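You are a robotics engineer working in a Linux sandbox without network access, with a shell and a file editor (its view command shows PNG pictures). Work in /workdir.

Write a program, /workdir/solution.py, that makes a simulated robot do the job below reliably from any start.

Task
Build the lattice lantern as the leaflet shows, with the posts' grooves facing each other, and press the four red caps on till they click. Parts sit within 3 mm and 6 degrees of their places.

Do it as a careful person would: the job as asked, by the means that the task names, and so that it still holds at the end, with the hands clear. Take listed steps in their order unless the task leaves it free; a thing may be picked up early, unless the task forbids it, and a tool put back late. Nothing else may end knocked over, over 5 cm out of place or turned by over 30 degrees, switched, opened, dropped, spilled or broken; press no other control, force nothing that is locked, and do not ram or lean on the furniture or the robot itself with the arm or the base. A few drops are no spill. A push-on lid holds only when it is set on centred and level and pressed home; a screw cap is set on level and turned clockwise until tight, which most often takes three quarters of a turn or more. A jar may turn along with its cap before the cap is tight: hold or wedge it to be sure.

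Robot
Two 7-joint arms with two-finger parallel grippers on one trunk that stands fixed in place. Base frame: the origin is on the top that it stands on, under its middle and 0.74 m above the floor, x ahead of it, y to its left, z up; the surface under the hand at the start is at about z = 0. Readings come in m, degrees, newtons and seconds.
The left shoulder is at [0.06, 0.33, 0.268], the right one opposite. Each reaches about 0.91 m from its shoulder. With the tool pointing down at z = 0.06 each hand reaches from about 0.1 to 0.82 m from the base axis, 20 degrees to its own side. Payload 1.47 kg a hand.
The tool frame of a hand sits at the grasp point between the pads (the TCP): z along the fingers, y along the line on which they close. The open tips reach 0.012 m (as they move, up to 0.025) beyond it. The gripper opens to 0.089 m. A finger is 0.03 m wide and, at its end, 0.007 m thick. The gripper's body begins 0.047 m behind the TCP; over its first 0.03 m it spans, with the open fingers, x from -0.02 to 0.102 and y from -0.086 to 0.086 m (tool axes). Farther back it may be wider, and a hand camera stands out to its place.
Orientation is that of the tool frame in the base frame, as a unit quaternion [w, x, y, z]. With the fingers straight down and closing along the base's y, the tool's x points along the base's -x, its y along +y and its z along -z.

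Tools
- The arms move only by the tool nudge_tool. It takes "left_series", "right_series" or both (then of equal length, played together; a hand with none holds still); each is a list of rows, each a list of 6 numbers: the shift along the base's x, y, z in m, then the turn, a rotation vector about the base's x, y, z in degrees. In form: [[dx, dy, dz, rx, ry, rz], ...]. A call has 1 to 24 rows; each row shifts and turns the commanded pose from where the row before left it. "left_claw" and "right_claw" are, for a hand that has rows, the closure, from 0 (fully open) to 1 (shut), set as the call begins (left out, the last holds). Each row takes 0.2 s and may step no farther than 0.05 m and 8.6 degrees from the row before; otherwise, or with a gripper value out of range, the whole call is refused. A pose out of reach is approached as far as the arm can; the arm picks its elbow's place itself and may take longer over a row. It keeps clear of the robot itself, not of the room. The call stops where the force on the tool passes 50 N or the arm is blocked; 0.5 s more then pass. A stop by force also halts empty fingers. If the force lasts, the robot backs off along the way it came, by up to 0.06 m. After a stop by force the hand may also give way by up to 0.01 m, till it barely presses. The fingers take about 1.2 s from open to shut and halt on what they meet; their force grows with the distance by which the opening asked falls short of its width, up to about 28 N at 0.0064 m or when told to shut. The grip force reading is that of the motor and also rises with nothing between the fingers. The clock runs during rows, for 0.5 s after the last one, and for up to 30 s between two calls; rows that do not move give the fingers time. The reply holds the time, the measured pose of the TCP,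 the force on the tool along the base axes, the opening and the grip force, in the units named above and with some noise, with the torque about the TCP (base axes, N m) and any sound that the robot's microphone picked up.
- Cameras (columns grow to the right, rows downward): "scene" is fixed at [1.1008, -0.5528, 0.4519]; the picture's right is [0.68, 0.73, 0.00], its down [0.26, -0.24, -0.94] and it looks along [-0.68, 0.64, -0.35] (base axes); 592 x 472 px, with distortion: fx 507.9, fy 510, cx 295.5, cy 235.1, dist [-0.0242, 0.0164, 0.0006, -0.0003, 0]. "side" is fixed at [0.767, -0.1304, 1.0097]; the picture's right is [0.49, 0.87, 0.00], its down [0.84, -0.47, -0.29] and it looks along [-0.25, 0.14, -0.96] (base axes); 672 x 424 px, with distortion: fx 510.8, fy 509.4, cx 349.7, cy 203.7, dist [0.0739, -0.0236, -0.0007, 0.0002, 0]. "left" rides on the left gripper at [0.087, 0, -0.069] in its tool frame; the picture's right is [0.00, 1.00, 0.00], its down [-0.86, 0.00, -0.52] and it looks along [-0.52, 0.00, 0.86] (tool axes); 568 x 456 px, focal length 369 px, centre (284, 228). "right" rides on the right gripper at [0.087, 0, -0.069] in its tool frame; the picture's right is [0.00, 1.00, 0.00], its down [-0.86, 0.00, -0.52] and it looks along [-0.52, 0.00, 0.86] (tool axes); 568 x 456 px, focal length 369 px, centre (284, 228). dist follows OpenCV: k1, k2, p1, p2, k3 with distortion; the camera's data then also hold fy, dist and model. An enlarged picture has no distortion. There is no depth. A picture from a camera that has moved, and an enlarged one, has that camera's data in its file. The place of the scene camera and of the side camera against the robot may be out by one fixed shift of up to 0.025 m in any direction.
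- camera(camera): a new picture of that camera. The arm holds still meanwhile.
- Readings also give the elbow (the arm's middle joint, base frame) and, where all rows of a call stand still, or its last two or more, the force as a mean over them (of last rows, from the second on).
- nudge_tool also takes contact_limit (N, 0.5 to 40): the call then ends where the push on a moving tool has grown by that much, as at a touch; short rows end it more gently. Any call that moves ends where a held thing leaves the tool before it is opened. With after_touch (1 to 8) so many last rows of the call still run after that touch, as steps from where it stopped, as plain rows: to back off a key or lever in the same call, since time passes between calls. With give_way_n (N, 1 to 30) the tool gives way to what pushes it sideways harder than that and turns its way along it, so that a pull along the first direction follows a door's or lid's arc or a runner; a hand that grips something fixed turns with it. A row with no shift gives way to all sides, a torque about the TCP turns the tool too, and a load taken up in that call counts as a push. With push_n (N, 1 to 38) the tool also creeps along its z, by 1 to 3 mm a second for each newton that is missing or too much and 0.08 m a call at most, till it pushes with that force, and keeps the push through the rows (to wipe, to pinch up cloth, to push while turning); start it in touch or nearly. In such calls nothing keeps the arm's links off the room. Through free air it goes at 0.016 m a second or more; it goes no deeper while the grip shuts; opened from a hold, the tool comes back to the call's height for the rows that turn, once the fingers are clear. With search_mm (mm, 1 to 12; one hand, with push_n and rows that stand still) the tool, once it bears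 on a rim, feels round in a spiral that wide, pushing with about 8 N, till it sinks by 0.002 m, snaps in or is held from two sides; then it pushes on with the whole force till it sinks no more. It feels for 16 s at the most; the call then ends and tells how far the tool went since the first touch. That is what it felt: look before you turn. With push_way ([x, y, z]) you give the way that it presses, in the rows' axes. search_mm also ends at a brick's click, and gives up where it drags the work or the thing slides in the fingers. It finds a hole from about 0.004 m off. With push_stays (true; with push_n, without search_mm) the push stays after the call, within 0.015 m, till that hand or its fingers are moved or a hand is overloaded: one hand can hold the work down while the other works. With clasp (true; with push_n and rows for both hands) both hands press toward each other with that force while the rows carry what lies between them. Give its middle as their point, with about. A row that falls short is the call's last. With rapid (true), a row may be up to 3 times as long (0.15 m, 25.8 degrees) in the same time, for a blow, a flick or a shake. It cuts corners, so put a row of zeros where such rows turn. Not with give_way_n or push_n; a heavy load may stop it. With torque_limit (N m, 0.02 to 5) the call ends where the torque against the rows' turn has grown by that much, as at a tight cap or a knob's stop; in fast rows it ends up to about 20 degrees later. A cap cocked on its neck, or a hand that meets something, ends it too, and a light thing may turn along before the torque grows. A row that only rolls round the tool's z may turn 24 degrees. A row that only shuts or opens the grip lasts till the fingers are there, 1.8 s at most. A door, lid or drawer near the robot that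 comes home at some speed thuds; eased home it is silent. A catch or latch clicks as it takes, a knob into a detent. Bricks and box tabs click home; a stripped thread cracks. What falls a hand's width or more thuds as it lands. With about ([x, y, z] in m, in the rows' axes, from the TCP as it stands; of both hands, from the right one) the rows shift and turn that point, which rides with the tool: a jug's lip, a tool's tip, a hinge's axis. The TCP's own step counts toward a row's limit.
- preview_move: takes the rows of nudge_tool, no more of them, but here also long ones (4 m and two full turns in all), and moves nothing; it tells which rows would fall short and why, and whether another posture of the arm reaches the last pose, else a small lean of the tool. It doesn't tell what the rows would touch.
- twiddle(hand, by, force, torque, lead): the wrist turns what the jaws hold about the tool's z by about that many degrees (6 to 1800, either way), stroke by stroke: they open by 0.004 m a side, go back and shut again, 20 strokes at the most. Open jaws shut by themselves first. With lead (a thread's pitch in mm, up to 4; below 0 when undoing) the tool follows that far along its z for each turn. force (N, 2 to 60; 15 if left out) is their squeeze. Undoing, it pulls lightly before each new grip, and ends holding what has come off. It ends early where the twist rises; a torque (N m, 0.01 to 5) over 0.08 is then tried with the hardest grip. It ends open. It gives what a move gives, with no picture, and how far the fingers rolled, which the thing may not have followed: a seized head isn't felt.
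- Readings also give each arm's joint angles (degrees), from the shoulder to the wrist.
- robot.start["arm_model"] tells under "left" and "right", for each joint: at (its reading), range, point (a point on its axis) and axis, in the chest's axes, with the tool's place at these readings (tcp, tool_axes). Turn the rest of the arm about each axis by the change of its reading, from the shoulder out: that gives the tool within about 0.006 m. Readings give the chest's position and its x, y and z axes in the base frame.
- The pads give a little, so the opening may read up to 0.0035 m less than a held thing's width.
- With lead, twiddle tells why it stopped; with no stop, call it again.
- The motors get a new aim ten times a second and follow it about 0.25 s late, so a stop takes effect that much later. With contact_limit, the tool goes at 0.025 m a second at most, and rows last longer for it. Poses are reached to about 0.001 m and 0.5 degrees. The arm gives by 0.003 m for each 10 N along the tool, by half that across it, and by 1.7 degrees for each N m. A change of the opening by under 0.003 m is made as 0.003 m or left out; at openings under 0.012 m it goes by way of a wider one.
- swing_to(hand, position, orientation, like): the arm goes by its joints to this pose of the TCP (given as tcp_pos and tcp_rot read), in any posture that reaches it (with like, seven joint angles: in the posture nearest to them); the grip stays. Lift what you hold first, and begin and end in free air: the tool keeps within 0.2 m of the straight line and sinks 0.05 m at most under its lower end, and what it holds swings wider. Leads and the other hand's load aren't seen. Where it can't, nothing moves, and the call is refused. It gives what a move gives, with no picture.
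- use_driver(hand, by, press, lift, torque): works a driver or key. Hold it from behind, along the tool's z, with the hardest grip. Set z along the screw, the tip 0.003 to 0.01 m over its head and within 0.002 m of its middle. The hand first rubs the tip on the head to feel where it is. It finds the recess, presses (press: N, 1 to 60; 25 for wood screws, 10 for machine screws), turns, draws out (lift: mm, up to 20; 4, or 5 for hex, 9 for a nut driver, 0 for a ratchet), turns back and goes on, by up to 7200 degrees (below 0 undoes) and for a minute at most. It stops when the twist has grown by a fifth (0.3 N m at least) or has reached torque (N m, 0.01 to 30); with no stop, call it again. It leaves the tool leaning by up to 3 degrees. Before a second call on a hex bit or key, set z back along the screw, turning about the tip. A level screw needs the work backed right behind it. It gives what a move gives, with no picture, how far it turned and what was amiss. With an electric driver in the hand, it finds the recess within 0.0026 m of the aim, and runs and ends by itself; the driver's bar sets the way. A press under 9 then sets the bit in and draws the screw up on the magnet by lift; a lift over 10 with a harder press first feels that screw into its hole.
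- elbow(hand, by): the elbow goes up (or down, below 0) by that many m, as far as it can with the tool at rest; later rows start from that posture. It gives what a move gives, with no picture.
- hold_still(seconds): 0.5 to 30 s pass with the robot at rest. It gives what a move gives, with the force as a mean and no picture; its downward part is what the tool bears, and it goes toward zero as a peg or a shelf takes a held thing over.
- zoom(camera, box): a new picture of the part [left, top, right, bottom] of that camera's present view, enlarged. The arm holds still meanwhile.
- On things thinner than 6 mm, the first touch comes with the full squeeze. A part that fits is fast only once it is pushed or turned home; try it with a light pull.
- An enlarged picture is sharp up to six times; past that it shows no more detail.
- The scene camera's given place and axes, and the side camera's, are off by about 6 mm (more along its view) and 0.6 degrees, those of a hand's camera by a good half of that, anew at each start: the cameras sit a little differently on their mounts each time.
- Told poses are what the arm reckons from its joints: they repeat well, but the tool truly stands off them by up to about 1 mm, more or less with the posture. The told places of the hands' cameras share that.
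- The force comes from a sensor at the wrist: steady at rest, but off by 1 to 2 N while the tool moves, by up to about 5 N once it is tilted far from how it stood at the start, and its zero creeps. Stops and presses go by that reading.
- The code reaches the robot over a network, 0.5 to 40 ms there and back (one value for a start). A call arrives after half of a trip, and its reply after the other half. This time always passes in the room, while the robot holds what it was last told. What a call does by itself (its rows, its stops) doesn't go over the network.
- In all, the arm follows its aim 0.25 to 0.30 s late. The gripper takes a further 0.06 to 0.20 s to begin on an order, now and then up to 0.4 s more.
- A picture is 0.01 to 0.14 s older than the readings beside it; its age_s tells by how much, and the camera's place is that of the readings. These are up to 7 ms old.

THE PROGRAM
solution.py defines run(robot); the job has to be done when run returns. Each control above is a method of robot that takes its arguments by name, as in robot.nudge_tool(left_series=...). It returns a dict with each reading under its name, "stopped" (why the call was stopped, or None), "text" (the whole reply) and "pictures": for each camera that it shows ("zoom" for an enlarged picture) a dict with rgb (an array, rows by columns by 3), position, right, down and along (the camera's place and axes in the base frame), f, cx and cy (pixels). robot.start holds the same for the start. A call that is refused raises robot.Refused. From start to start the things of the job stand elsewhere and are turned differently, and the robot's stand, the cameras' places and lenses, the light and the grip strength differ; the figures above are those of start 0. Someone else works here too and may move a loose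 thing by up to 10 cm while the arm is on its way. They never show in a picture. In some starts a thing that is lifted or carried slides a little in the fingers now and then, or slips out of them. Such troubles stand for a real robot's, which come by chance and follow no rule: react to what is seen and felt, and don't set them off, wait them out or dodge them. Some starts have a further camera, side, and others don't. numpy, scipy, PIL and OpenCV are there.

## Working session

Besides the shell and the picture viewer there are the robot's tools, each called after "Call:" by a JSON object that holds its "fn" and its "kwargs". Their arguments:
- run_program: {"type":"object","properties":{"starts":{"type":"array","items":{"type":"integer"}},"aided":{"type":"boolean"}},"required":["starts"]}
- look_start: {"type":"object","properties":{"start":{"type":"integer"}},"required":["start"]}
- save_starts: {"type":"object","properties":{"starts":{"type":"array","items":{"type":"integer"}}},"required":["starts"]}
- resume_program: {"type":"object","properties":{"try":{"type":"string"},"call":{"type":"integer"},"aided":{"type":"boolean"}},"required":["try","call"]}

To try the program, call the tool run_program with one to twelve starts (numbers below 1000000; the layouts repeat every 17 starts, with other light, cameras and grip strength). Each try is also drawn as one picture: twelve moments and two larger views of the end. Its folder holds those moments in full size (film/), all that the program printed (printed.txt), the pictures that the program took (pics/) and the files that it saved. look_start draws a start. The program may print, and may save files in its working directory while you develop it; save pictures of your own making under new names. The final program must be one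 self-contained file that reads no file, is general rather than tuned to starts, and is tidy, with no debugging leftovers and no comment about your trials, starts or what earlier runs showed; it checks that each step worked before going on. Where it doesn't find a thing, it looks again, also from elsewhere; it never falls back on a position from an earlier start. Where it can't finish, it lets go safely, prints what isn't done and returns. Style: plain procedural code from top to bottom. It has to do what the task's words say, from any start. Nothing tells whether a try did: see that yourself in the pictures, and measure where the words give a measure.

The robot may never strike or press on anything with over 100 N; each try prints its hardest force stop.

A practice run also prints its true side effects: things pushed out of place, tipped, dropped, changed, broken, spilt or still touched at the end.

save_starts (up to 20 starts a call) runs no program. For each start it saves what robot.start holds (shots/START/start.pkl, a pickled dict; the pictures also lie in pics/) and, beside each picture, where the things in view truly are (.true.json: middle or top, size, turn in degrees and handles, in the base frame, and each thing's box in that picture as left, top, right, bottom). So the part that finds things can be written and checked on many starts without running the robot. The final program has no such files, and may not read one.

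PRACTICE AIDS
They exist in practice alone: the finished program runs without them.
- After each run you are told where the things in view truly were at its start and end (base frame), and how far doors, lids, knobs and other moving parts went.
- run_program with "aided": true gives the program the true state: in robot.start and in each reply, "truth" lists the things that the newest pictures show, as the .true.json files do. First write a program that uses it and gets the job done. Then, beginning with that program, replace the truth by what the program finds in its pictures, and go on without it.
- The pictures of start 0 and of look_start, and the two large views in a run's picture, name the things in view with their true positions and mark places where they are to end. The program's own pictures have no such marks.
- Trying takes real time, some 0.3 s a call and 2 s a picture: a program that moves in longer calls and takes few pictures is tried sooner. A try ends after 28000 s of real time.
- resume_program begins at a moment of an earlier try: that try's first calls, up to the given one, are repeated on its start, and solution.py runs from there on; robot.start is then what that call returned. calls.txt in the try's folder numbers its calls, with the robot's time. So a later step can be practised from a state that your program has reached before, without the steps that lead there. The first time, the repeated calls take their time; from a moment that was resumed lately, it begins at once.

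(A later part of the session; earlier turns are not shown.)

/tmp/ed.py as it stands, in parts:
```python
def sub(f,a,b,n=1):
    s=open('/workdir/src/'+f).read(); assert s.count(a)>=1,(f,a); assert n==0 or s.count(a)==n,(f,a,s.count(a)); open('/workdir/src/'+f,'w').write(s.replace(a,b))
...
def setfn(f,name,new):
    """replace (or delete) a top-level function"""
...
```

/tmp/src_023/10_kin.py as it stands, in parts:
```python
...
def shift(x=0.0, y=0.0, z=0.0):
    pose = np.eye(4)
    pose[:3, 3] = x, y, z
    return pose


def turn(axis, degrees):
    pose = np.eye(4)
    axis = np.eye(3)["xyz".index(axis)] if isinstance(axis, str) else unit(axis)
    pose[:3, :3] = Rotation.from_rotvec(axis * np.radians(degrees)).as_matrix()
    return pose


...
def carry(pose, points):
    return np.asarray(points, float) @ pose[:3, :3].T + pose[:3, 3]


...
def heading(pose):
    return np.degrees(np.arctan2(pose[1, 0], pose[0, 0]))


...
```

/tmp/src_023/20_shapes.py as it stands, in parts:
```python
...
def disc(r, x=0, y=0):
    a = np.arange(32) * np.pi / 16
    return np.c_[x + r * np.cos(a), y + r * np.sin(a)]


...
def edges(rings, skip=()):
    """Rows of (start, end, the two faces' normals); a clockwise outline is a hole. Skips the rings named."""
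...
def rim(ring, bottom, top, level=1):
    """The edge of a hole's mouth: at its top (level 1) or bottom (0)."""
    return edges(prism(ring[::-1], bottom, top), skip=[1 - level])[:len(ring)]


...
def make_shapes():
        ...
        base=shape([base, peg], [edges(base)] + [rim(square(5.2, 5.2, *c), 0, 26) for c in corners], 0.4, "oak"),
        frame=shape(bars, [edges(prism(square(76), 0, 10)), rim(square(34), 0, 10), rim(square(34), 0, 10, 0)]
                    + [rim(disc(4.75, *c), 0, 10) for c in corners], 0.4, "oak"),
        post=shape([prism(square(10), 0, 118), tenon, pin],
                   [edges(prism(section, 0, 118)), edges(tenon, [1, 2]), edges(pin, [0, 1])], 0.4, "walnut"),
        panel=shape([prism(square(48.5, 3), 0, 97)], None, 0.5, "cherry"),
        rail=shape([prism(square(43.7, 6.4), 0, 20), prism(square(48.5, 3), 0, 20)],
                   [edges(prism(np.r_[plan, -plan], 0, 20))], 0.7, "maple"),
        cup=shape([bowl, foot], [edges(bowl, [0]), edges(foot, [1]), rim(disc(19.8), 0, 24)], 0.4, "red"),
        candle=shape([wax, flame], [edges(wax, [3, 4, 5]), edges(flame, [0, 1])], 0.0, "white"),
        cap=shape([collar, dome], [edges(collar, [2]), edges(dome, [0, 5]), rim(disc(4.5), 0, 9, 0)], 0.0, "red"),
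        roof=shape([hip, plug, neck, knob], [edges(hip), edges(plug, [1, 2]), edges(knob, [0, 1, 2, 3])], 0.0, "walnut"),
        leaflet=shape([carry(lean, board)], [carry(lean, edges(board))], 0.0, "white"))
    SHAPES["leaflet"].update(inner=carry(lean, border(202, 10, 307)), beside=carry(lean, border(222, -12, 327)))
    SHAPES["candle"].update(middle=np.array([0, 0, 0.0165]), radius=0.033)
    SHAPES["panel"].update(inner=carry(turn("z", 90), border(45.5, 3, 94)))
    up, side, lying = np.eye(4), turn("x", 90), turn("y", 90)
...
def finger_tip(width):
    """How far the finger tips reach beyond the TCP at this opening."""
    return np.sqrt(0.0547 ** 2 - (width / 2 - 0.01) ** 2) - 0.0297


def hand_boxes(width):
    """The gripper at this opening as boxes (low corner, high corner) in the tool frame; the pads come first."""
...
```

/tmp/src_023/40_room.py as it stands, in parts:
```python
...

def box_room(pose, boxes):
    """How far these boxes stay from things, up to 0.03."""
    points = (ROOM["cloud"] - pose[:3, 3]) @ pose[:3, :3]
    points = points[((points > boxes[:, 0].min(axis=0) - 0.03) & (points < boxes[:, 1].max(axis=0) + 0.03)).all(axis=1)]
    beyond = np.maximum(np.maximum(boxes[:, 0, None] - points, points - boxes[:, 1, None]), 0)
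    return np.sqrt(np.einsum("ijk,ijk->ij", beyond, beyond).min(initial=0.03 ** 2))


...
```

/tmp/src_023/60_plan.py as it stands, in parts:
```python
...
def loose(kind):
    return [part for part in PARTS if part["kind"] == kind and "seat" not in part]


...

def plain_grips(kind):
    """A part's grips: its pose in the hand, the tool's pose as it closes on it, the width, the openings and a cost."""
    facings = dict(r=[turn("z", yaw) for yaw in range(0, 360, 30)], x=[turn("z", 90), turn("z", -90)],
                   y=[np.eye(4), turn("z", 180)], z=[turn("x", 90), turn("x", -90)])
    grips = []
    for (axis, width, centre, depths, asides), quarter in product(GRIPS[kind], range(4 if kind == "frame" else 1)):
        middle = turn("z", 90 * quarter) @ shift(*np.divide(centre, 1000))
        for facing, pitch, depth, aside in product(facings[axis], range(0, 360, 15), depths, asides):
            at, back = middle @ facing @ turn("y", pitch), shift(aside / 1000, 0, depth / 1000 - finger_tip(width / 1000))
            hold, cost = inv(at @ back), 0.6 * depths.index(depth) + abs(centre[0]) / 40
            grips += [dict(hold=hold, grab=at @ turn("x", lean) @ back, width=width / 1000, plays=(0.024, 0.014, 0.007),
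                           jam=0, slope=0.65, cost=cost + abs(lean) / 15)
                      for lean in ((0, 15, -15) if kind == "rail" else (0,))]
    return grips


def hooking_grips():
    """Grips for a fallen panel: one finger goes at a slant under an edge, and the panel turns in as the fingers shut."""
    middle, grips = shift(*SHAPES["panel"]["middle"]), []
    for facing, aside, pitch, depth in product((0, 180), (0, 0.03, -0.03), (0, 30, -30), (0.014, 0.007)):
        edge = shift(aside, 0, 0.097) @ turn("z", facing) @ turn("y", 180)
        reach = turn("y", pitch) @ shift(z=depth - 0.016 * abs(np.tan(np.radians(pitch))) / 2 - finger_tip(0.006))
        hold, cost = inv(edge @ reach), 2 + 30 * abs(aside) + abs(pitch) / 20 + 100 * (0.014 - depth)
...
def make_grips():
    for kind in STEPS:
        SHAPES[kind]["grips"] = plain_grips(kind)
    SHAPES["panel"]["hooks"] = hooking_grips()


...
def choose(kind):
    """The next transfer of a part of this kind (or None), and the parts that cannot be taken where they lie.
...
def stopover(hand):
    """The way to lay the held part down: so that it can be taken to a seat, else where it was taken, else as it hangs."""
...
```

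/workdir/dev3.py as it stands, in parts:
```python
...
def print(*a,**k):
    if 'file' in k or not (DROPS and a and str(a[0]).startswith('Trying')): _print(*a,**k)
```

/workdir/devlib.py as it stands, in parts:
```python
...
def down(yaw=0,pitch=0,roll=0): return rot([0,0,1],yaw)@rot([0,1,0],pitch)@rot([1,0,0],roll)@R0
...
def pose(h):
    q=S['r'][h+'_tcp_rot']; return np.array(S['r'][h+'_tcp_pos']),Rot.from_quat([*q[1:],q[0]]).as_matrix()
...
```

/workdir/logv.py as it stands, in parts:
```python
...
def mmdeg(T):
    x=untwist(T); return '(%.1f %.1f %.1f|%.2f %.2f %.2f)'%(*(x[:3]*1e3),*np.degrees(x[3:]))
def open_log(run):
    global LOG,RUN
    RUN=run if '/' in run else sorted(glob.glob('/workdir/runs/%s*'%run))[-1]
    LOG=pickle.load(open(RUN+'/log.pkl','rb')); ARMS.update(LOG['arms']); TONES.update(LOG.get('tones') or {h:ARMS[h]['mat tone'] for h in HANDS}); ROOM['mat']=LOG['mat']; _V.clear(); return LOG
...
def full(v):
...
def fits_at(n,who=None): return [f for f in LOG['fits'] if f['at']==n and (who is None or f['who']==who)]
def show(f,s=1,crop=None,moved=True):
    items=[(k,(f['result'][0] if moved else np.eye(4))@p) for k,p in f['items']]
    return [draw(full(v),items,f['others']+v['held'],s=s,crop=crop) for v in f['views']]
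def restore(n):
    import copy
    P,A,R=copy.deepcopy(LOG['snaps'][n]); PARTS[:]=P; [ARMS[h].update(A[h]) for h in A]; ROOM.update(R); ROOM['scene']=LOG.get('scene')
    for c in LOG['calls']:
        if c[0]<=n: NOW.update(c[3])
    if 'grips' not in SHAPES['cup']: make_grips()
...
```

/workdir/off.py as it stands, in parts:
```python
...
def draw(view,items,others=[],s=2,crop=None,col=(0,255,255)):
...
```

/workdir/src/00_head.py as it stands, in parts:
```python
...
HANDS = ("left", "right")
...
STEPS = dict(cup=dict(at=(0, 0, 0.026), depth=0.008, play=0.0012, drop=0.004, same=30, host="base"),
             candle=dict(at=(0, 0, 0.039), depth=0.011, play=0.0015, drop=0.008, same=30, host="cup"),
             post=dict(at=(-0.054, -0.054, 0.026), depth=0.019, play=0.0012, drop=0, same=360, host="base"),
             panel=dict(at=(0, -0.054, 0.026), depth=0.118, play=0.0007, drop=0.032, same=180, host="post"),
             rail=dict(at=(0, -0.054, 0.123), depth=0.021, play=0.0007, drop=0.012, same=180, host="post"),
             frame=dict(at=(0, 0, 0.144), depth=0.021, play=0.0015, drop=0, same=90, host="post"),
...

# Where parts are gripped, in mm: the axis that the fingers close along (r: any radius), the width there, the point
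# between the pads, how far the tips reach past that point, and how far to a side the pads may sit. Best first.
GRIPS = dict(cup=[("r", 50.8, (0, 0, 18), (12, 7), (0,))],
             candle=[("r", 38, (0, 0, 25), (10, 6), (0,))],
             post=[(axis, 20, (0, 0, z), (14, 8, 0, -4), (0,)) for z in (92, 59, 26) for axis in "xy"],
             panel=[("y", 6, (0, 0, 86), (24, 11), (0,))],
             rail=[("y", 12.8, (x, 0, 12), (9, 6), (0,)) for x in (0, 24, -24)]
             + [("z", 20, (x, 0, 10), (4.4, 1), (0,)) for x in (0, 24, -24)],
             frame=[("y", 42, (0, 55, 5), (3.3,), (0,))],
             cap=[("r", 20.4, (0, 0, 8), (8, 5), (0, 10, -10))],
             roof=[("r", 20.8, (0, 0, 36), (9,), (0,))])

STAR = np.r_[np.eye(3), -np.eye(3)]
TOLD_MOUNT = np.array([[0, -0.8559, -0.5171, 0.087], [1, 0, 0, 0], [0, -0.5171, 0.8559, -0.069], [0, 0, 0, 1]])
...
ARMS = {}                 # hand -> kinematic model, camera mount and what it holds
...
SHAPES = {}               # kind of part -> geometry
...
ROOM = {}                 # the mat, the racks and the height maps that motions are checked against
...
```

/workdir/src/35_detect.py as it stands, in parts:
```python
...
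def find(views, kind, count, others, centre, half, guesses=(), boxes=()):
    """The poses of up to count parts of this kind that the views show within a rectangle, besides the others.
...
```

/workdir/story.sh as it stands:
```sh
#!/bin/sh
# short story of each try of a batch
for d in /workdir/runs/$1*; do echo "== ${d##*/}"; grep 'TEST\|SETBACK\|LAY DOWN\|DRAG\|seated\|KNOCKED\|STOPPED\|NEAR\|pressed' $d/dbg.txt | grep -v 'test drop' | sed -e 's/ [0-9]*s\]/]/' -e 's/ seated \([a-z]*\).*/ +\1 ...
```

```bash
cd /workdir && ./story.sh 023 90; cat /tmp/t3.py; cat off.py | head -30
```

```text
== 023_start51
[91] TEST DROP cup (580 -135 86|-0 -0 33) [95] left [173] +cup [173] TEST AGAIN cup [191] TEST DROP cup (581 254 104|0 -10 0) [195] left [273] +cup [273] TEST AGAIN cup [290] TEST DROP cup (413 177 117|7 5 15) [294] left [330] the cup lies otherwise than it seemed [337] the cup lies otherwise than it seemed [395] +cup [414] TEST DROP candle (551 104 101|-0 -0 -74) [418] left [495] +candle [495] TEST AGAIN candle [513] TEST DROP candle (525 151 144|-0 -7 -55) [517] left [598] +candle [598] TEST AGAIN candle [617] TEST DROP candle (541 27 98|10 -11 1) [621] left [699] +candle [751] +post [769] TEST DROP post (493 -64 111|-0 0 90) [773] left [807] DRAG right (500 -150 63|179 13 -0) [ -0 -40    0 ] [ 49 -40   0 ] 8.3883 [890] +post [909] TEST DROP post (428 -101 166|0 10 -168) [913] left [957] LAY DOWN (539 -19 22|-69 -69 -69) 0.004 [976] the post lies otherwise than it seemed [983] the post lies otherwise than it seemed [991] the post lies otherwise than it seemed [1072] +post [1092] LAY DOWN (340 241 22|90 -0 -0) 0.0 [1112] the post lies otherwise than it seemed [1168] +post [1168] the post does not sit right [1221] +post [1221] TEST AGAIN post [1239] TEST DROP post (414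 58 144|-14 18 169) [1243] left [1280] the post lies otherwise than it seemed [1287] DRAG left (432 182 53|124 -112 -14) [0 0 0.] [42  -0  0 ] 14.6636 [1319] LAY DOWN (600 200 22|-69 -69 -69) 0.0 [1381] +post [1381] the post does not sit right [1433] +post [1433] TEST AGAIN post [1451] TEST DROP post (543 -312 143|14 -0 75) [1455] left [1563] the post did not go in [1598] +post [1598] the post does not sit right [1668] the post did not go in [1735] +post 
== 023_start58
[92] TEST DROP cup (525 -168 119|1 0 38) [96] left [130] the cup lies otherwise than it seemed [187] +cup [187] TEST AGAIN cup [205] TEST DROP cup (460 22 155|-3 -11 -41) [209] left [286] +cup [286] TEST AGAIN cup [304] TEST DROP cup (411 -238 85|4 -4 11) [308] left [352] LAY DOWN (420 -299 47|179 -0 -1) 0.004 [378] LAY DOWN (421 -299 48|179 -0 -1) 0.004 [402] the cup lies otherwise than it seemed [402] DRAG left (415 -287 69|161 36 4) [ -0 -20    0 ] [  1 -20    0 ] 20.9655 [421] DRAG right (430 -311 69|-152 -64 8) [0 0 0.] [42  -0  0 ] 21.0229 [453] LAY DOWN (449 -301 47|178 -0 -0) 0.008 [479] LAY DOWN (451 -301 47|178 -0 -0) 0.004 [487] DRAG right (462 -307 69|-144 -83 10) [ 0 40   0 ] [10 40   0 ] 20.8015 [522] LAY DOWN (454 -288 46|-179 1 -1) 0.006 
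== 023_start62
[90] TEST DROP cup (487 13 100|0 0 -60) [94] left [171] +cup [171] TEST AGAIN cup [189] TEST DROP cup (473 101 128|10 10 -3) [193] left [271] +cup [271] TEST AGAIN cup [289] TEST DROP cup (524 -191 136|7 -6 6) [293] left [371] +cup [390] TEST DROP candle (600 -246 92|0 0 43) [394] left [471] +candle [471] TEST AGAIN candle [490] TEST DROP candle (537 89 136|11 8 -13) [494] left [546] LAY DOWN (592 10 31|-12 -94 -57) 0.0 [607] +candle [607] TEST AGAIN candle [625] TEST DROP candle (421 -203 155|-2 4 56) [629] left [709] +candle [728] STOPPED swing_to stopped (right hand): the held thing left the tool; the commanded p [728] the arm was stopped on its way [729] left [809] +post [828] TEST DROP post (417 -123 112|0 0 30) [832] left [867] the post lies otherwise than it seemed [918] +post [926] the post lies otherwise than it seemed [977] +post [985] the post lies otherwise than it seemed [1058] +post [1058] the post does not sit right [1139] +post [1139] TEST AGAIN post [1157] TEST DROP post (535 -76 149|4 4 -73) [1161] left [1196] DRAG left (541 22 49|148 -25 -6) [-0 20   0 ] [35 20  0 ] 21.6726 [1236] LAY DOWN (561 -38 22|-69 69 69) 0.0 [1311] +post [1311] TEST AGAIN post [1330] TEST DROP post (546 -130 170|6 -0 120) [1334] left [1368] the post lies otherwise than it seemed [1420] +post [1420] the post does not sit right [1473] +post 
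== 023_start66
[91] TEST DROP cup (657 -44 86|-0 -0 39) [95] left [172] +cup [172] TEST AGAIN cup [191] TEST DROP cup (431 200 122|0 -10 -24) [195] left [273] +cup [273] TEST AGAIN cup [291] TEST DROP cup (574 91 157|-0 -4 45) [295] left [375] +cup [393] TEST DROP candle (546 229 95|-2 1 -12) [397] left [433] DRAG left (590 228 74|180 0 -0) [-0 40   0 ] [-14  39   0 ] 6.0313 [450] DRAG left (591 226 71|-164 -2 0) [-0 20   0 ] [-12  19   0 ] 5.9541 [518] +candle [518] TEST AGAIN candle [535] TEST DROP candle (542 311 145|2 -10 56) [539] left [565] no candle can be gripped where it lies [593] no candle can be gripped where it lies [619] no candle is seen [658] no candle can be gripped where it lies [695] the candle lies otherwise than it seemed [705] no candle can be gripped where it lies [732] no candle is seen [758] TEST FAILED candle [809] +post [830] TEST DROP post (530 48 143|0 0 138) [834] left [914] +post [933] TEST DROP post (550 56 116|0 -0 90) [937] left [1016] +post [1026] the post lies otherwise than it seemed [1043] LAY DOWN (609 470 22|90 0 0) 0.0 [1069] the post has moved [1077] the post lies otherwise than it seemed [1130] +post [1130] the post does not sit right [1182] +post [1182] TEST AGAIN post [1202] TEST DROP post (477 347 131|2 -4 78) [1206] left [1239] the post lies otherwise than it seemed [1246] the post lies otherwise than it seemed [1300] +post [1300] TEST AGAIN post [1319] TEST DROP post (565 323 173|6 3 -71) [1323] left [1360] DRAG left (572 254 49|140 -56 -15) [-0 60   0 ] [17 60  0 ] 23.4916 [1367] NEAR LEAFLET 0 [ -7   47  28   67 -34  96  65.7] [1368] NEAR LEAFLET 0 [ -7   48   28   67 -34  96  65.7] [1376] DRAG left (560 299 56|124 129 -0) [0 0 0.] [54   0  0 ] 15.3792 [1443] +post [1443] the post does not sit right [1496] +post 
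exec(open('/workdir/logv.py').read())
L=open_log('022_start62'); n=min(k for k in L['snaps'] if k>400); restore(n); h=[h for h in HANDS if ARMS[h]['held']][0]
t=time.time(); w=stopover(h); print(n,h,mmdeg(ARMS[h]['hold']),mmdeg(w['goal']),w['cost'],time.time()-t, list(free_seats('post')))
p=ARMS[h]['held']; ARMS[h]['held']=None; p['pose']=w['goal']; w,st=choose('post'); print(w['hand'],w['seat'],w['cost'],mmdeg(w['hold']))
# offline helpers: exec the sources, load logs
import glob,pickle,time,sys
for f in sorted(glob.glob('/workdir/src/*.py')): exec(compile(open(f).read(),f,'exec'))
np.set_printoptions(precision=2,suppress=True,linewidth=200)
make_shapes(); DEBUG=[]
def tool_of(r,h):
    q=r[h+'_tcp_rot']; T=shift(*r[h+'_tcp_pos']); T[:3,:3]=Rotation.from_quat([*q[1:],q[0]]).as_matrix(); return T
def log_views(run):
    out=[]
    for n,k,r in pickle.load(open(run+'/log.pkl','rb')):
        if n in('zoom','camera') and k['camera'] in HANDS:
            h=k['camera']; c=r['pictures']['zoom' if n=='zoom' else h]
            P=shift(*c['position']); P[:3,:3]=Rotation.from_matrix(np.array([c['right'],c['down'],c['along']]).T).as_matrix()
            im=c['rgb'].astype(np.float32); clear=np.ones(im.shape[:2],np.float32)
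            out.append(dict(held=[],hand=h,pose=P,told=P.copy(),f=c['f'],centre=np.array([c['cx'],c['cy']])-0.5,image=im,clear=clear,tool=tool_of(r,h),width=r[h+'_width'],truth=r.get('truth'),r=r,zoom=n=='zoom'))
    for h in HANDS:
        t=np.concatenate([tones(v['image'])[::4,::4].reshape(-1,3) for v in out if v['hand']==h] or [np.zeros((1,3))])
        ARMS.setdefault(h,{})['mat tone']=np.median(t[greenish(t)],axis=0)
    return out
def draw(view,items,others=[],s=2,crop=None,col=(0,255,255)):
    im=cv2.resize(view['image'][...,::-1].astype(np.uint8),None,fx=s,fy=s,interpolation=cv2.INTER_CUBIC)
    allp=[]
    for it in items:
        p,px,nr,ol,_=visible_edges(view,[it],[o for o in others+items if o is not it])
        for q,o in zip(px,ol):
            u=((q+.5)*s-.5); cv2.circle(im,(int(round(u[0]*16)),int(round(u[1]*16))),8,col if o else (255,128,0),-1,cv2.LINE_AA,4)
        allp.append(px)
    if crop and len(np.concatenate(allp)):
        px=np.concatenate(allp); a=np.maximum((px.min(0)-crop)*s,0).astype(int); b=((px.max(0)+crop)*s).astype(int); im=im[a[1]:b[1],a[0]:b[0]]
    return im
```

```bash
cd /workdir && cat > /tmp/e2.py <<'EOF'
exec(open('/tmp/ed.py').read())
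setfn('60_plan.py','plain_grips','''
def plain_grips(kind):
    """A part's grips: its pose in the hand, the tool's pose as it closes on it, the width, the openings and a cost.

    Grips away from the first one cost more, and so do those that hold the part upside down.
    """
    facings = dict(r=[turn("z", yaw) for yaw in range(0, 360, 30)], x=[turn("z", 90), turn("z", -90)],
                   y=[np.eye(4), turn("z", 180)], z=[turn("x", 90), turn("x", -90)])
    grips = []
    for (axis, width, centre, depths, asides), quarter in product(GRIPS[kind], range(4 if kind == "frame" else 1)):
        middle, palm = turn("z", 90 * quarter) @ shift(*np.divide(centre, 1000)), hand_boxes(width / 1000)[10:]
        away = np.abs(np.subtract(centre, GRIPS[kind][0][2])) @ [1 / 40, 0, 1 / 12]
        for facing, pitch, depth, aside in product(facings[axis], range(0, 360, 15), depths, asides):
            at, back = middle @ facing @ turn("y", pitch), shift(aside / 1000, 0, depth / 1000 - finger_tip(width / 1000))
            hold = inv(at @ back)
            cost = 0.6 * depths.index(depth) + away + 15 * max(hold[2, 2] - 0.1, 0) * (kind == "cup")
            if distance_to(palm, carry(hold, SHAPES[kind]["skin"])) > 0.003:
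                grips += [dict(hold=hold, grab=at @ turn("x", lean) @ back, width=width / 1000, plays=(0.024, 0.014, 0.007),
                               jam=0, slope=0.65, cost=cost + abs(lean) / 15)
                          for lean in ((0, 15, -15) if kind == "rail" else (0,))]
    return grips
''')
setfn('40_room.py','box_room','''
def distance_to(boxes, points):
    """How far these boxes stay from these points, up to 0.03."""
    points = points[((points > boxes[:, 0].min(axis=0) - 0.03) & (points < boxes[:, 1].max(axis=0) + 0.03)).all(axis=1)]
    beyond = np.maximum(np.maximum(boxes[:, 0, None] - points, points - boxes[:, 1, None]), 0)
    return np.sqrt(np.einsum("ijk,ijk->ij", beyond, beyond).min(initial=0.03 ** 2))


def box_room(pose, boxes):
    """How far these boxes stay from things."""
    return distance_to(boxes, (ROOM["cloud"] - pose[:3, 3]) @ pose[:3, :3])
''')
EOF
python /tmp/e2.py; cat > /tmp/t6.py <<'EOF'
exec(open('/workdir/logv.py').read())
t=time.time(); make_grips(); print('t',time.time()-t)
from collections import Counter
_d=distance_to
for k in STEPS:
    G=plain_grips(k); distance_to=lambda *a:1; A=plain_grips(k); distance_to=_d
    keys={g['hold'].tobytes() for g in G}
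    gone=[g for g in A if g['hold'].tobytes() not in keys]
    print(k,len(G),len(A),sorted(Counter((round(np.degrees(np.arccos(np.clip(-g['hold'][2,2],-1,1)))*np.sign(g['hold'][0,2]+1e-9)),round(g['cost'],1)) for g in gone).items())[:200] if k in('post',) else len(gone))
    if k in('rail','frame','panel','roof'): print('   ',[(mmdeg(g['hold'])) for g in gone if g['hold'][2,2]<-0.6][:8])
EOF
python /tmp/t6.py
```

```text
t 0.4307577610015869
cup 576 576 0
candle 576 576 0
post 848 1152 [((-165, np.float64(0.0)), 4), ((-165, np.float64(0.6)), 4), ((-165, np.float64(1.2)), 4), ((-165, np.float64(1.8)), 4), ((-165, np.float64(2.8)), 4), ((-165, np.float64(3.4)), 4), ((-165, np.float64(4.0)), 4), ((-165, np.float64(4.6)), 4), ((-150, np.float64(0.0)), 4), ((-150, np.float64(0.6)), 4), ((-150, np.float64(1.2)), 4), ((-150, np.float64(1.8)), 4), ((-150, np.float64(2.8)), 4), ((-150, np.float64(3.4)), 4), ((-135, np.float64(0.0)), 4), ((-135, np.float64(0.6)), 4), ((-30, np.float64(2.8)), 4), ((-30, np.float64(3.4)), 4), ((-30, np.float64(5.5)), 4), ((-30, np.float64(6.1)), 4), ((-30, np.float64(6.7)), 4), ((-30, np.float64(7.3)), 4), ((-15, np.float64(2.8)), 4), ((-15, np.float64(3.4)), 4), ((-15, np.float64(4.0)), 4), ((-15, np.float64(4.6)), 4), ((-15, np.float64(5.5)), 4), ((-15, np.float64(6.1)), 4), ((-15, np.float64(6.7)), 4), ((-15, np.float64(7.3)), 4), ((0, np.float64(2.8)), 4), ((0, np.float64(3.4)), 4), ((0, np.float64(4.0)), 4), ((0, np.float64(4.6)), 4), ((0, np.float64(5.5)), 4), ((0, np.float64(6.1)), 4), ((0, np.float64(6.7)), 4), ((0, np.float64(7.3)), 4), ((15, np.float64(2.8)), 4), ((15, np.float64(3.4)), 4), ((15, np.float64(4.0)), 4), ((15, np.float64(4.6)), 4), ((15, np.float64(5.5)), 4), ((15, np.float64(6.1)), 4), ((15, np.float64(6.7)), 4), ((15, np.float64(7.3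)), 4), ((30, np.float64(2.8)), 4), ((30, np.float64(3.4)), 4), ((30, np.float64(5.5)), 4), ((30, np.float64(6.1)), 4), ((30, np.float64(6.7)), 4), ((30, np.float64(7.3)), 4), ((45, np.float64(5.5)), 4), ((45, np.float64(6.1)), 4), ((150, np.float64(0.0)), 4), ((150, np.float64(0.6)), 4), ((150, np.float64(1.2)), 4), ((150, np.float64(1.8)), 4), ((150, np.float64(2.8)), 4), ((150, np.float64(3.4)), 4), ((165, np.float64(0.0)), 4), ((165, np.float64(0.6)), 4), ((165, np.float64(1.2)), 4), ((165, np.float64(1.8)), 4), ((165, np.float64(2.8)), 4), ((165, np.float64(3.4)), 4), ((165, np.float64(4.0)), 4), ((165, np.float64(4.6)), 4), ((180, np.float64(0.0)), 4), ((180, np.float64(0.6)), 4), ((180, np.float64(1.2)), 4), ((180, np.float64(1.8)), 4), ((180, np.float64(2.8)), 4), ((180, np.float64(3.4)), 4), ((180, np.float64(4.0)), 4), ((180, np.float64(4.6)), 4)]
panel 40 96 56
    []
rail 1536 1728 192
    []
frame 130 192 62
    []
cap 1728 1728 0
roof 256 288 32
    []
```

```bash
cd /workdir && grep -n "checkpoint\|FETCH\|LAY\|measured" runs/023_start58/dbg.txt | sed -n 20,50p | cut -c1-200; cat > /tmp/t7.py <<'EOF'
exec(open('/workdir/logv.py').read())
def dbg(*a): pass
L=open_log('023_start58'); n=min(k for k in L['snaps'] if k>345); restore(n); print(n,[h for h in HANDS if ARMS[h]['held']])
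for h in HANDS:
    if ARMS[h]['held']:
        ARMS[h]['held']=None
    ARMS[h]['shunned']=[]
p=loose('cup')[0]; print(mmdeg(p['pose']))
for i in range(3):
    t=time.time(); w,st=choose('cup'); h=w['hand']; print(h,w['seat'],w['cost'],mmdeg(w['hold']),w['hold'][2,2],time.time()-t)
    if w['seat'] is not None: break
    ARMS[h].update(held=p,hold=w['hold'],width=w['width']); t=time.time(); s=stopover(h); print('  stop',mmdeg(s['goal']),s['goal'][2,2],s['cost'],s['rise'],time.time()-t); ARMS[h]['held']=None; p['pose']=s['goal']
EOF
python /tmp/t7.py
```

```text
135:[235 343s] FETCH cup left seat 0 cost 0.7311 hold (0.0 -0.0 28.8|90.00 -155.88 -0.00) open 0.0648
137:[243 377s] measured cup (447.0 34.6 10.6|0.00 0.67 -0.25) -> (447.0 34.0 11.6|-1.37 1.05 4.50) 
140:[252 389s] -- checkpoint
152:[286 426s] -- checkpoint
153:[286 426s] FETCH cup right seat 0 cost 0.1675 hold (0.0 -0.0 28.8|180.00 -0.00 -0.00) open 0.0748
155:[294 438s] measured cup (425.5 -79.9 36.9|0.02 0.25 -0.25) -> (425.6 -80.7 38.3|-0.20 -0.24 0.43) 
160:[307 457s] -- checkpoint
183:[335 486s] -- checkpoint
184:[335 486s] FETCH cup right seat None cost 22.1899 hold (0.0 0.0 -2.2|0.00 0.00 0.00) open 0.0748
186:[342 516s] measured cup (420.0 -299.7 46.7|-179.61 0.39 0.28) -> (420.5 -299.2 47.8|179.81 -0.63 -1.78) 
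189:[351 528s] -- checkpoint
190:[352 529s] LAY DOWN (420.5 -299.2 47.8|179.81 -0.63 -1.78) 0.004
193:[360 547s] -- checkpoint
194:[360 547s] FETCH cup right seat None cost 22.1252 hold (0.0 0.0 -2.2|0.00 0.00 30.00) open 0.0748
196:[368 556s] measured cup (420.5 -299.2 47.8|179.81 -0.40 -1.78) -> (421.1 -299.3 48.1|179.42 0.67 -1.49) 
199:[377 568s] -- checkpoint
200:[378 569s] LAY DOWN (421.1 -299.3 48.1|179.41 -0.89 -1.48) 0.004
203:[386 588s] -- checkpoint
205:[395 601s] measured cup (421.1 -299.3 48.1|179.42 -0.40 -1.48) -> (423.0 -298.8 10.7|0.65 -4.10 0.75) 
206:[395 601s] -- checkpoint
207:[395 601s] FETCH cup right seat 0 cost 3.0504 hold (0.0 0.0 33.8|46.59 -173.87 -0.00) open 0.0748
209:[402 609s] measured cup (423.0 -298.8 10.7|0.69 -4.09 -0.27) -> (421.2 -299.5 47.7|-179.41 -4.01 -1.91) 
211:[402 609s] -- checkpoint
217:[421 674s] measured cup (423.1 -319.6 47.7|-179.42 0.40 -1.89) -> (421.6 -301.8 47.6|179.23 1.03 -1.17) 
218:[421 674s] -- checkpoint
223:[436 726s] measured cup (463.6 -302.0 47.6|179.23 -0.40 -1.16) -> (448.9 -301.2 47.7|178.76 -2.16 0.07) 
224:[436 726s] -- checkpoint
225:[436 726s] FETCH cup right seat None cost 21.4197 hold (-4.7 -0.0 -1.6|7.85 13.60 59.64) open 0.0748
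227:[443 734s] measured cup (448.9 -301.2 47.7|178.77 -0.39 0.05) -> (449.3 -301.2 47.4|178.88 -0.60 -0.55) 
230:[452 746s] -- checkpoint
231:[453 747s] LAY DOWN (449.3 -301.2 47.4|178.88 -0.60 -0.55) 0.008
351 ['right']
(420.5 -299.2 47.8|179.81 -0.63 -1.78)
right None 35.43204505617649 (0.0 0.0 -2.2|0.00 0.00 0.00) 1.0 1.9335424900054932
  stop (420.5 -299.2 47.8|179.81 -0.40 -1.78) -0.9997988148396459 21.451368652914244 0.004 6.169383525848389
right None 35.43204505617649 (0.0 0.0 -2.2|0.00 0.00 0.00) 1.0 1.8481755256652832
  stop (420.5 -299.2 47.8|179.81 -0.40 -1.78) -0.9997988148396459 21.451368652914244 0.004 6.533660173416138
right None 35.43204505617649 (0.0 0.0 -2.2|0.00 0.00 0.00) 1.0 2.0028584003448486
  stop (420.5 -299.2 47.8|179.81 -0.40 -1.78) -0.9997988148396459 21.451368652914244 0.004 6.811223268508911
```

```bash
cd /workdir && cat > /tmp/t8.py <<'EOF'
exec(open('/workdir/logv.py').read())
def dbg(*a): pass
L=open_log('023_start58'); ims=[]
for n in (342,395,436):
    F=[f for f in fits_at(n,'scored_fits') if f['items'][0][0]=='cup']; f=max(F,key=lambda f:f['result'][1]); ims+=show(f)[:2]; print(n,f['result'][1],mmdeg(f['result'][0]@f['items'][0][1]))
ims=[cv2.resize(i,(480,385)) for i in ims]
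cv2.imwrite('v/a.png',np.vstack([np.hstack(ims[0::2]),np.hstack(ims[1::2])]))
EOF
python /tmp/t8.py
```

```text
342 0.7532467532467533 (420.5 -299.2 47.8|179.81 -0.63 -1.78)
395 0.8512820512820513 (423.0 -298.8 10.7|0.65 -4.10 0.75)
436 0.8271028037383178 (448.9 -301.2 47.7|178.76 -2.16 0.07)
```

View /workdir/v/a.png

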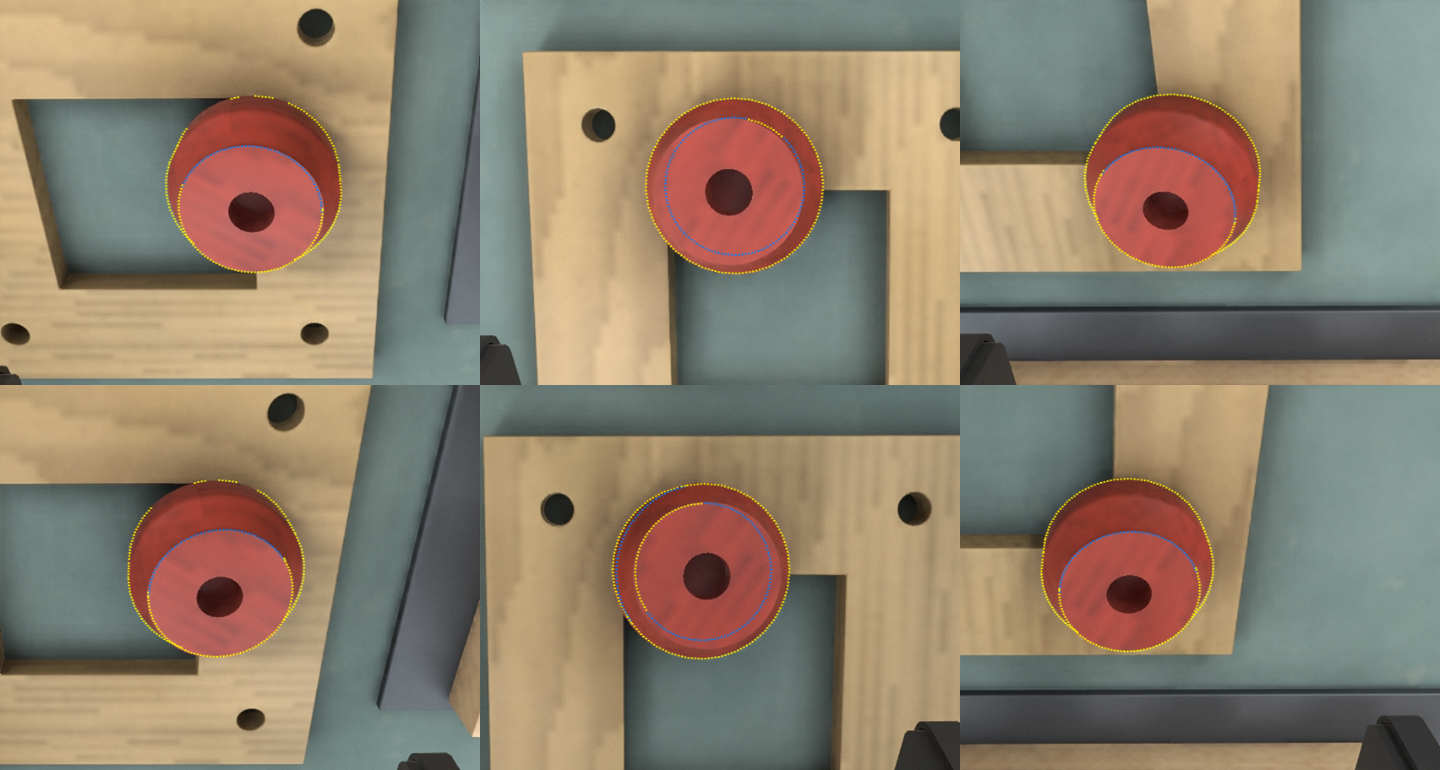

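```bash
cd /workdir && cat > /tmp/e3.py <<'EOF'
exec(open('/tmp/ed.py').read())
s=open('/workdir/src/00_head.py').read()
a=s.index('# Where parts are gripped'); b=s.index('STAR = ')
s=s[:a]+'''# Where parts are gripped, in mm: the axis that the fingers close along (r: any radius), the width there, the point
# between the pads, how far the tips reach past that point, how far to a side the pads may sit, and the grip's cost.
GRIPS = dict(cup=[("r", 50.8, (0, 0, 18), (12, 7), (0,), 0), ("r", 50.8, (0, 0, 14), (5,), (10, -10), 3)],
             candle=[("r", 38, (0, 0, 25), (10, 6), (0,), 0)],
             post=[(axis, 20, (0, 0, z), (14, 8, 0, -4), (0,), (92 - z) / 15) for z in (92, 59, 26) for axis in "xy"],
             panel=[("y", 6, (0, 0, 86), (24, 11), (0,), 0)],
             rail=[("y", 12.8, (x, 0, 12), (9, 6), (0,), abs(x) / 40) for x in (0, 24, -24)]
             + [("z", 20, (x, 0, 10), (4.4, 1), (0,), abs(x) / 40) for x in (0, 24, -24)],
             frame=[("y", 42, (0, 55, 5), (3.3,), (0,), 0)],
             cap=[("r", 20.4, (0, 0, 8), (8, 5), (0, 10, -10), 0)],
             roof=[("r", 20.8, (0, 0, 36), (9,), (0,), 0)])

'''+s[b:]
open('/workdir/src/00_head.py','w').write(s)
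sub('60_plan.py','''a cost.

    Grips away from the first one cost more, and so do those that hold the part upside down.
    """''','''a cost.

    A cup that is upside down is best taken at a slant, so that it can be laid on its side.
    """''')
sub('60_plan.py','for (axis, width, centre, depths, asides), quarter in','for (axis, width, centre, depths, asides, extra), quarter in')
sub('60_plan.py','''        away = np.abs(np.subtract(centre, GRIPS[kind][0][2])) @ [1 / 40, 0, 1 / 12]
''','')
sub('60_plan.py','cost = 0.6 * depths.index(depth) + away + 15 * max(hold[2, 2] - 0.1, 0) * (kind == "cup")','cost = extra + 0.6 * depths.index(depth) + 25 * max(hold[2, 2] - 0.7, 0) * (kind == "cup")')
sub('20_shapes.py','[edges(bowl, [0]), edges(foot, [1]), rim(disc(19.8), 0, 24)]','[edges(bowl, [0]), edges(foot, [1]), rim(disc(19.8), 0, 24), rim(disc(5.8), 0, 9, 0)]')
EOF
python /tmp/e3.py; python /tmp/t7.py; cat > /tmp/t8.py <<'EOF'
exec(open('/workdir/logv.py').read())
L=open_log('023_start58'); ims=[]; ROOM['doubted']=[]
for n in (342,395,436):
    F=[f for f in fits_at(n,'scored_fits') if f['items'][0][0]=='cup']; f=F[0]; V=[full(v) for v in f['views']]; pose=f['items'][0][1]
    near = shift(*carry(pose, SHAPES['cup']["middle"])) @ turn("z", heading(ROOM["mat"]))
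    P=find(V,'cup',1,f['others'],near,(0.01,0.01),[(pose,0)],[(near,(0.02,0.02,0.008))]); print(n,mmdeg(pose),*map(mmdeg,P))
    ims+=[draw(v,[('cup',P[0])],s=1) for v in V]
ims=[cv2.resize(i,(480,385)) for i in ims]
cv2.imwrite('v/a.png',np.vstack([np.hstack(ims[0::2]),np.hstack(ims[1::2])]))
EOF
python /tmp/t8.py
```

```text
351 ['right']
(420.5 -299.2 47.8|179.81 -0.63 -1.78)
right None 24.4640176026887 (-0.1 0.0 7.9|46.70 -26.96 -112.74) 0.7071067811865474 3.823911666870117
  stop (429.6 60.8 37.4|-90.67 52.61 -90.90) 2.2204460492503128e-16 4.988440894012566 0.008 31.50792360305786
left 0 2.8839118421606855 (-15.6 0.0 19.8|0.00 120.00 0.00) -0.5000000000000003 2.360703229904175
   scores cup [(1.69, 0), (1.53, 0.1), (1.29, 0.1), (1.21, 0.2)]
342 (420.0 -299.7 46.7|-179.61 0.39 0.28) (420.5 -299.2 47.8|179.81 -0.10 -1.94)
   scores cup [(1.83, 0), (1.71, 0), (1.62, 0.1), (0.98, 0.1)]
395 (421.1 -299.3 48.1|179.42 -0.40 -1.48) (423.0 -298.8 10.7|0.67 -4.08 -0.19)
   scores cup [(1.65, 0.1), (1.44, 0), (1.34, 0.1), (1.03, 0.1)]
436 (463.6 -302.0 47.6|179.23 -0.40 -1.16) (448.8 -301.2 47.7|178.71 -0.20 0.42)
```

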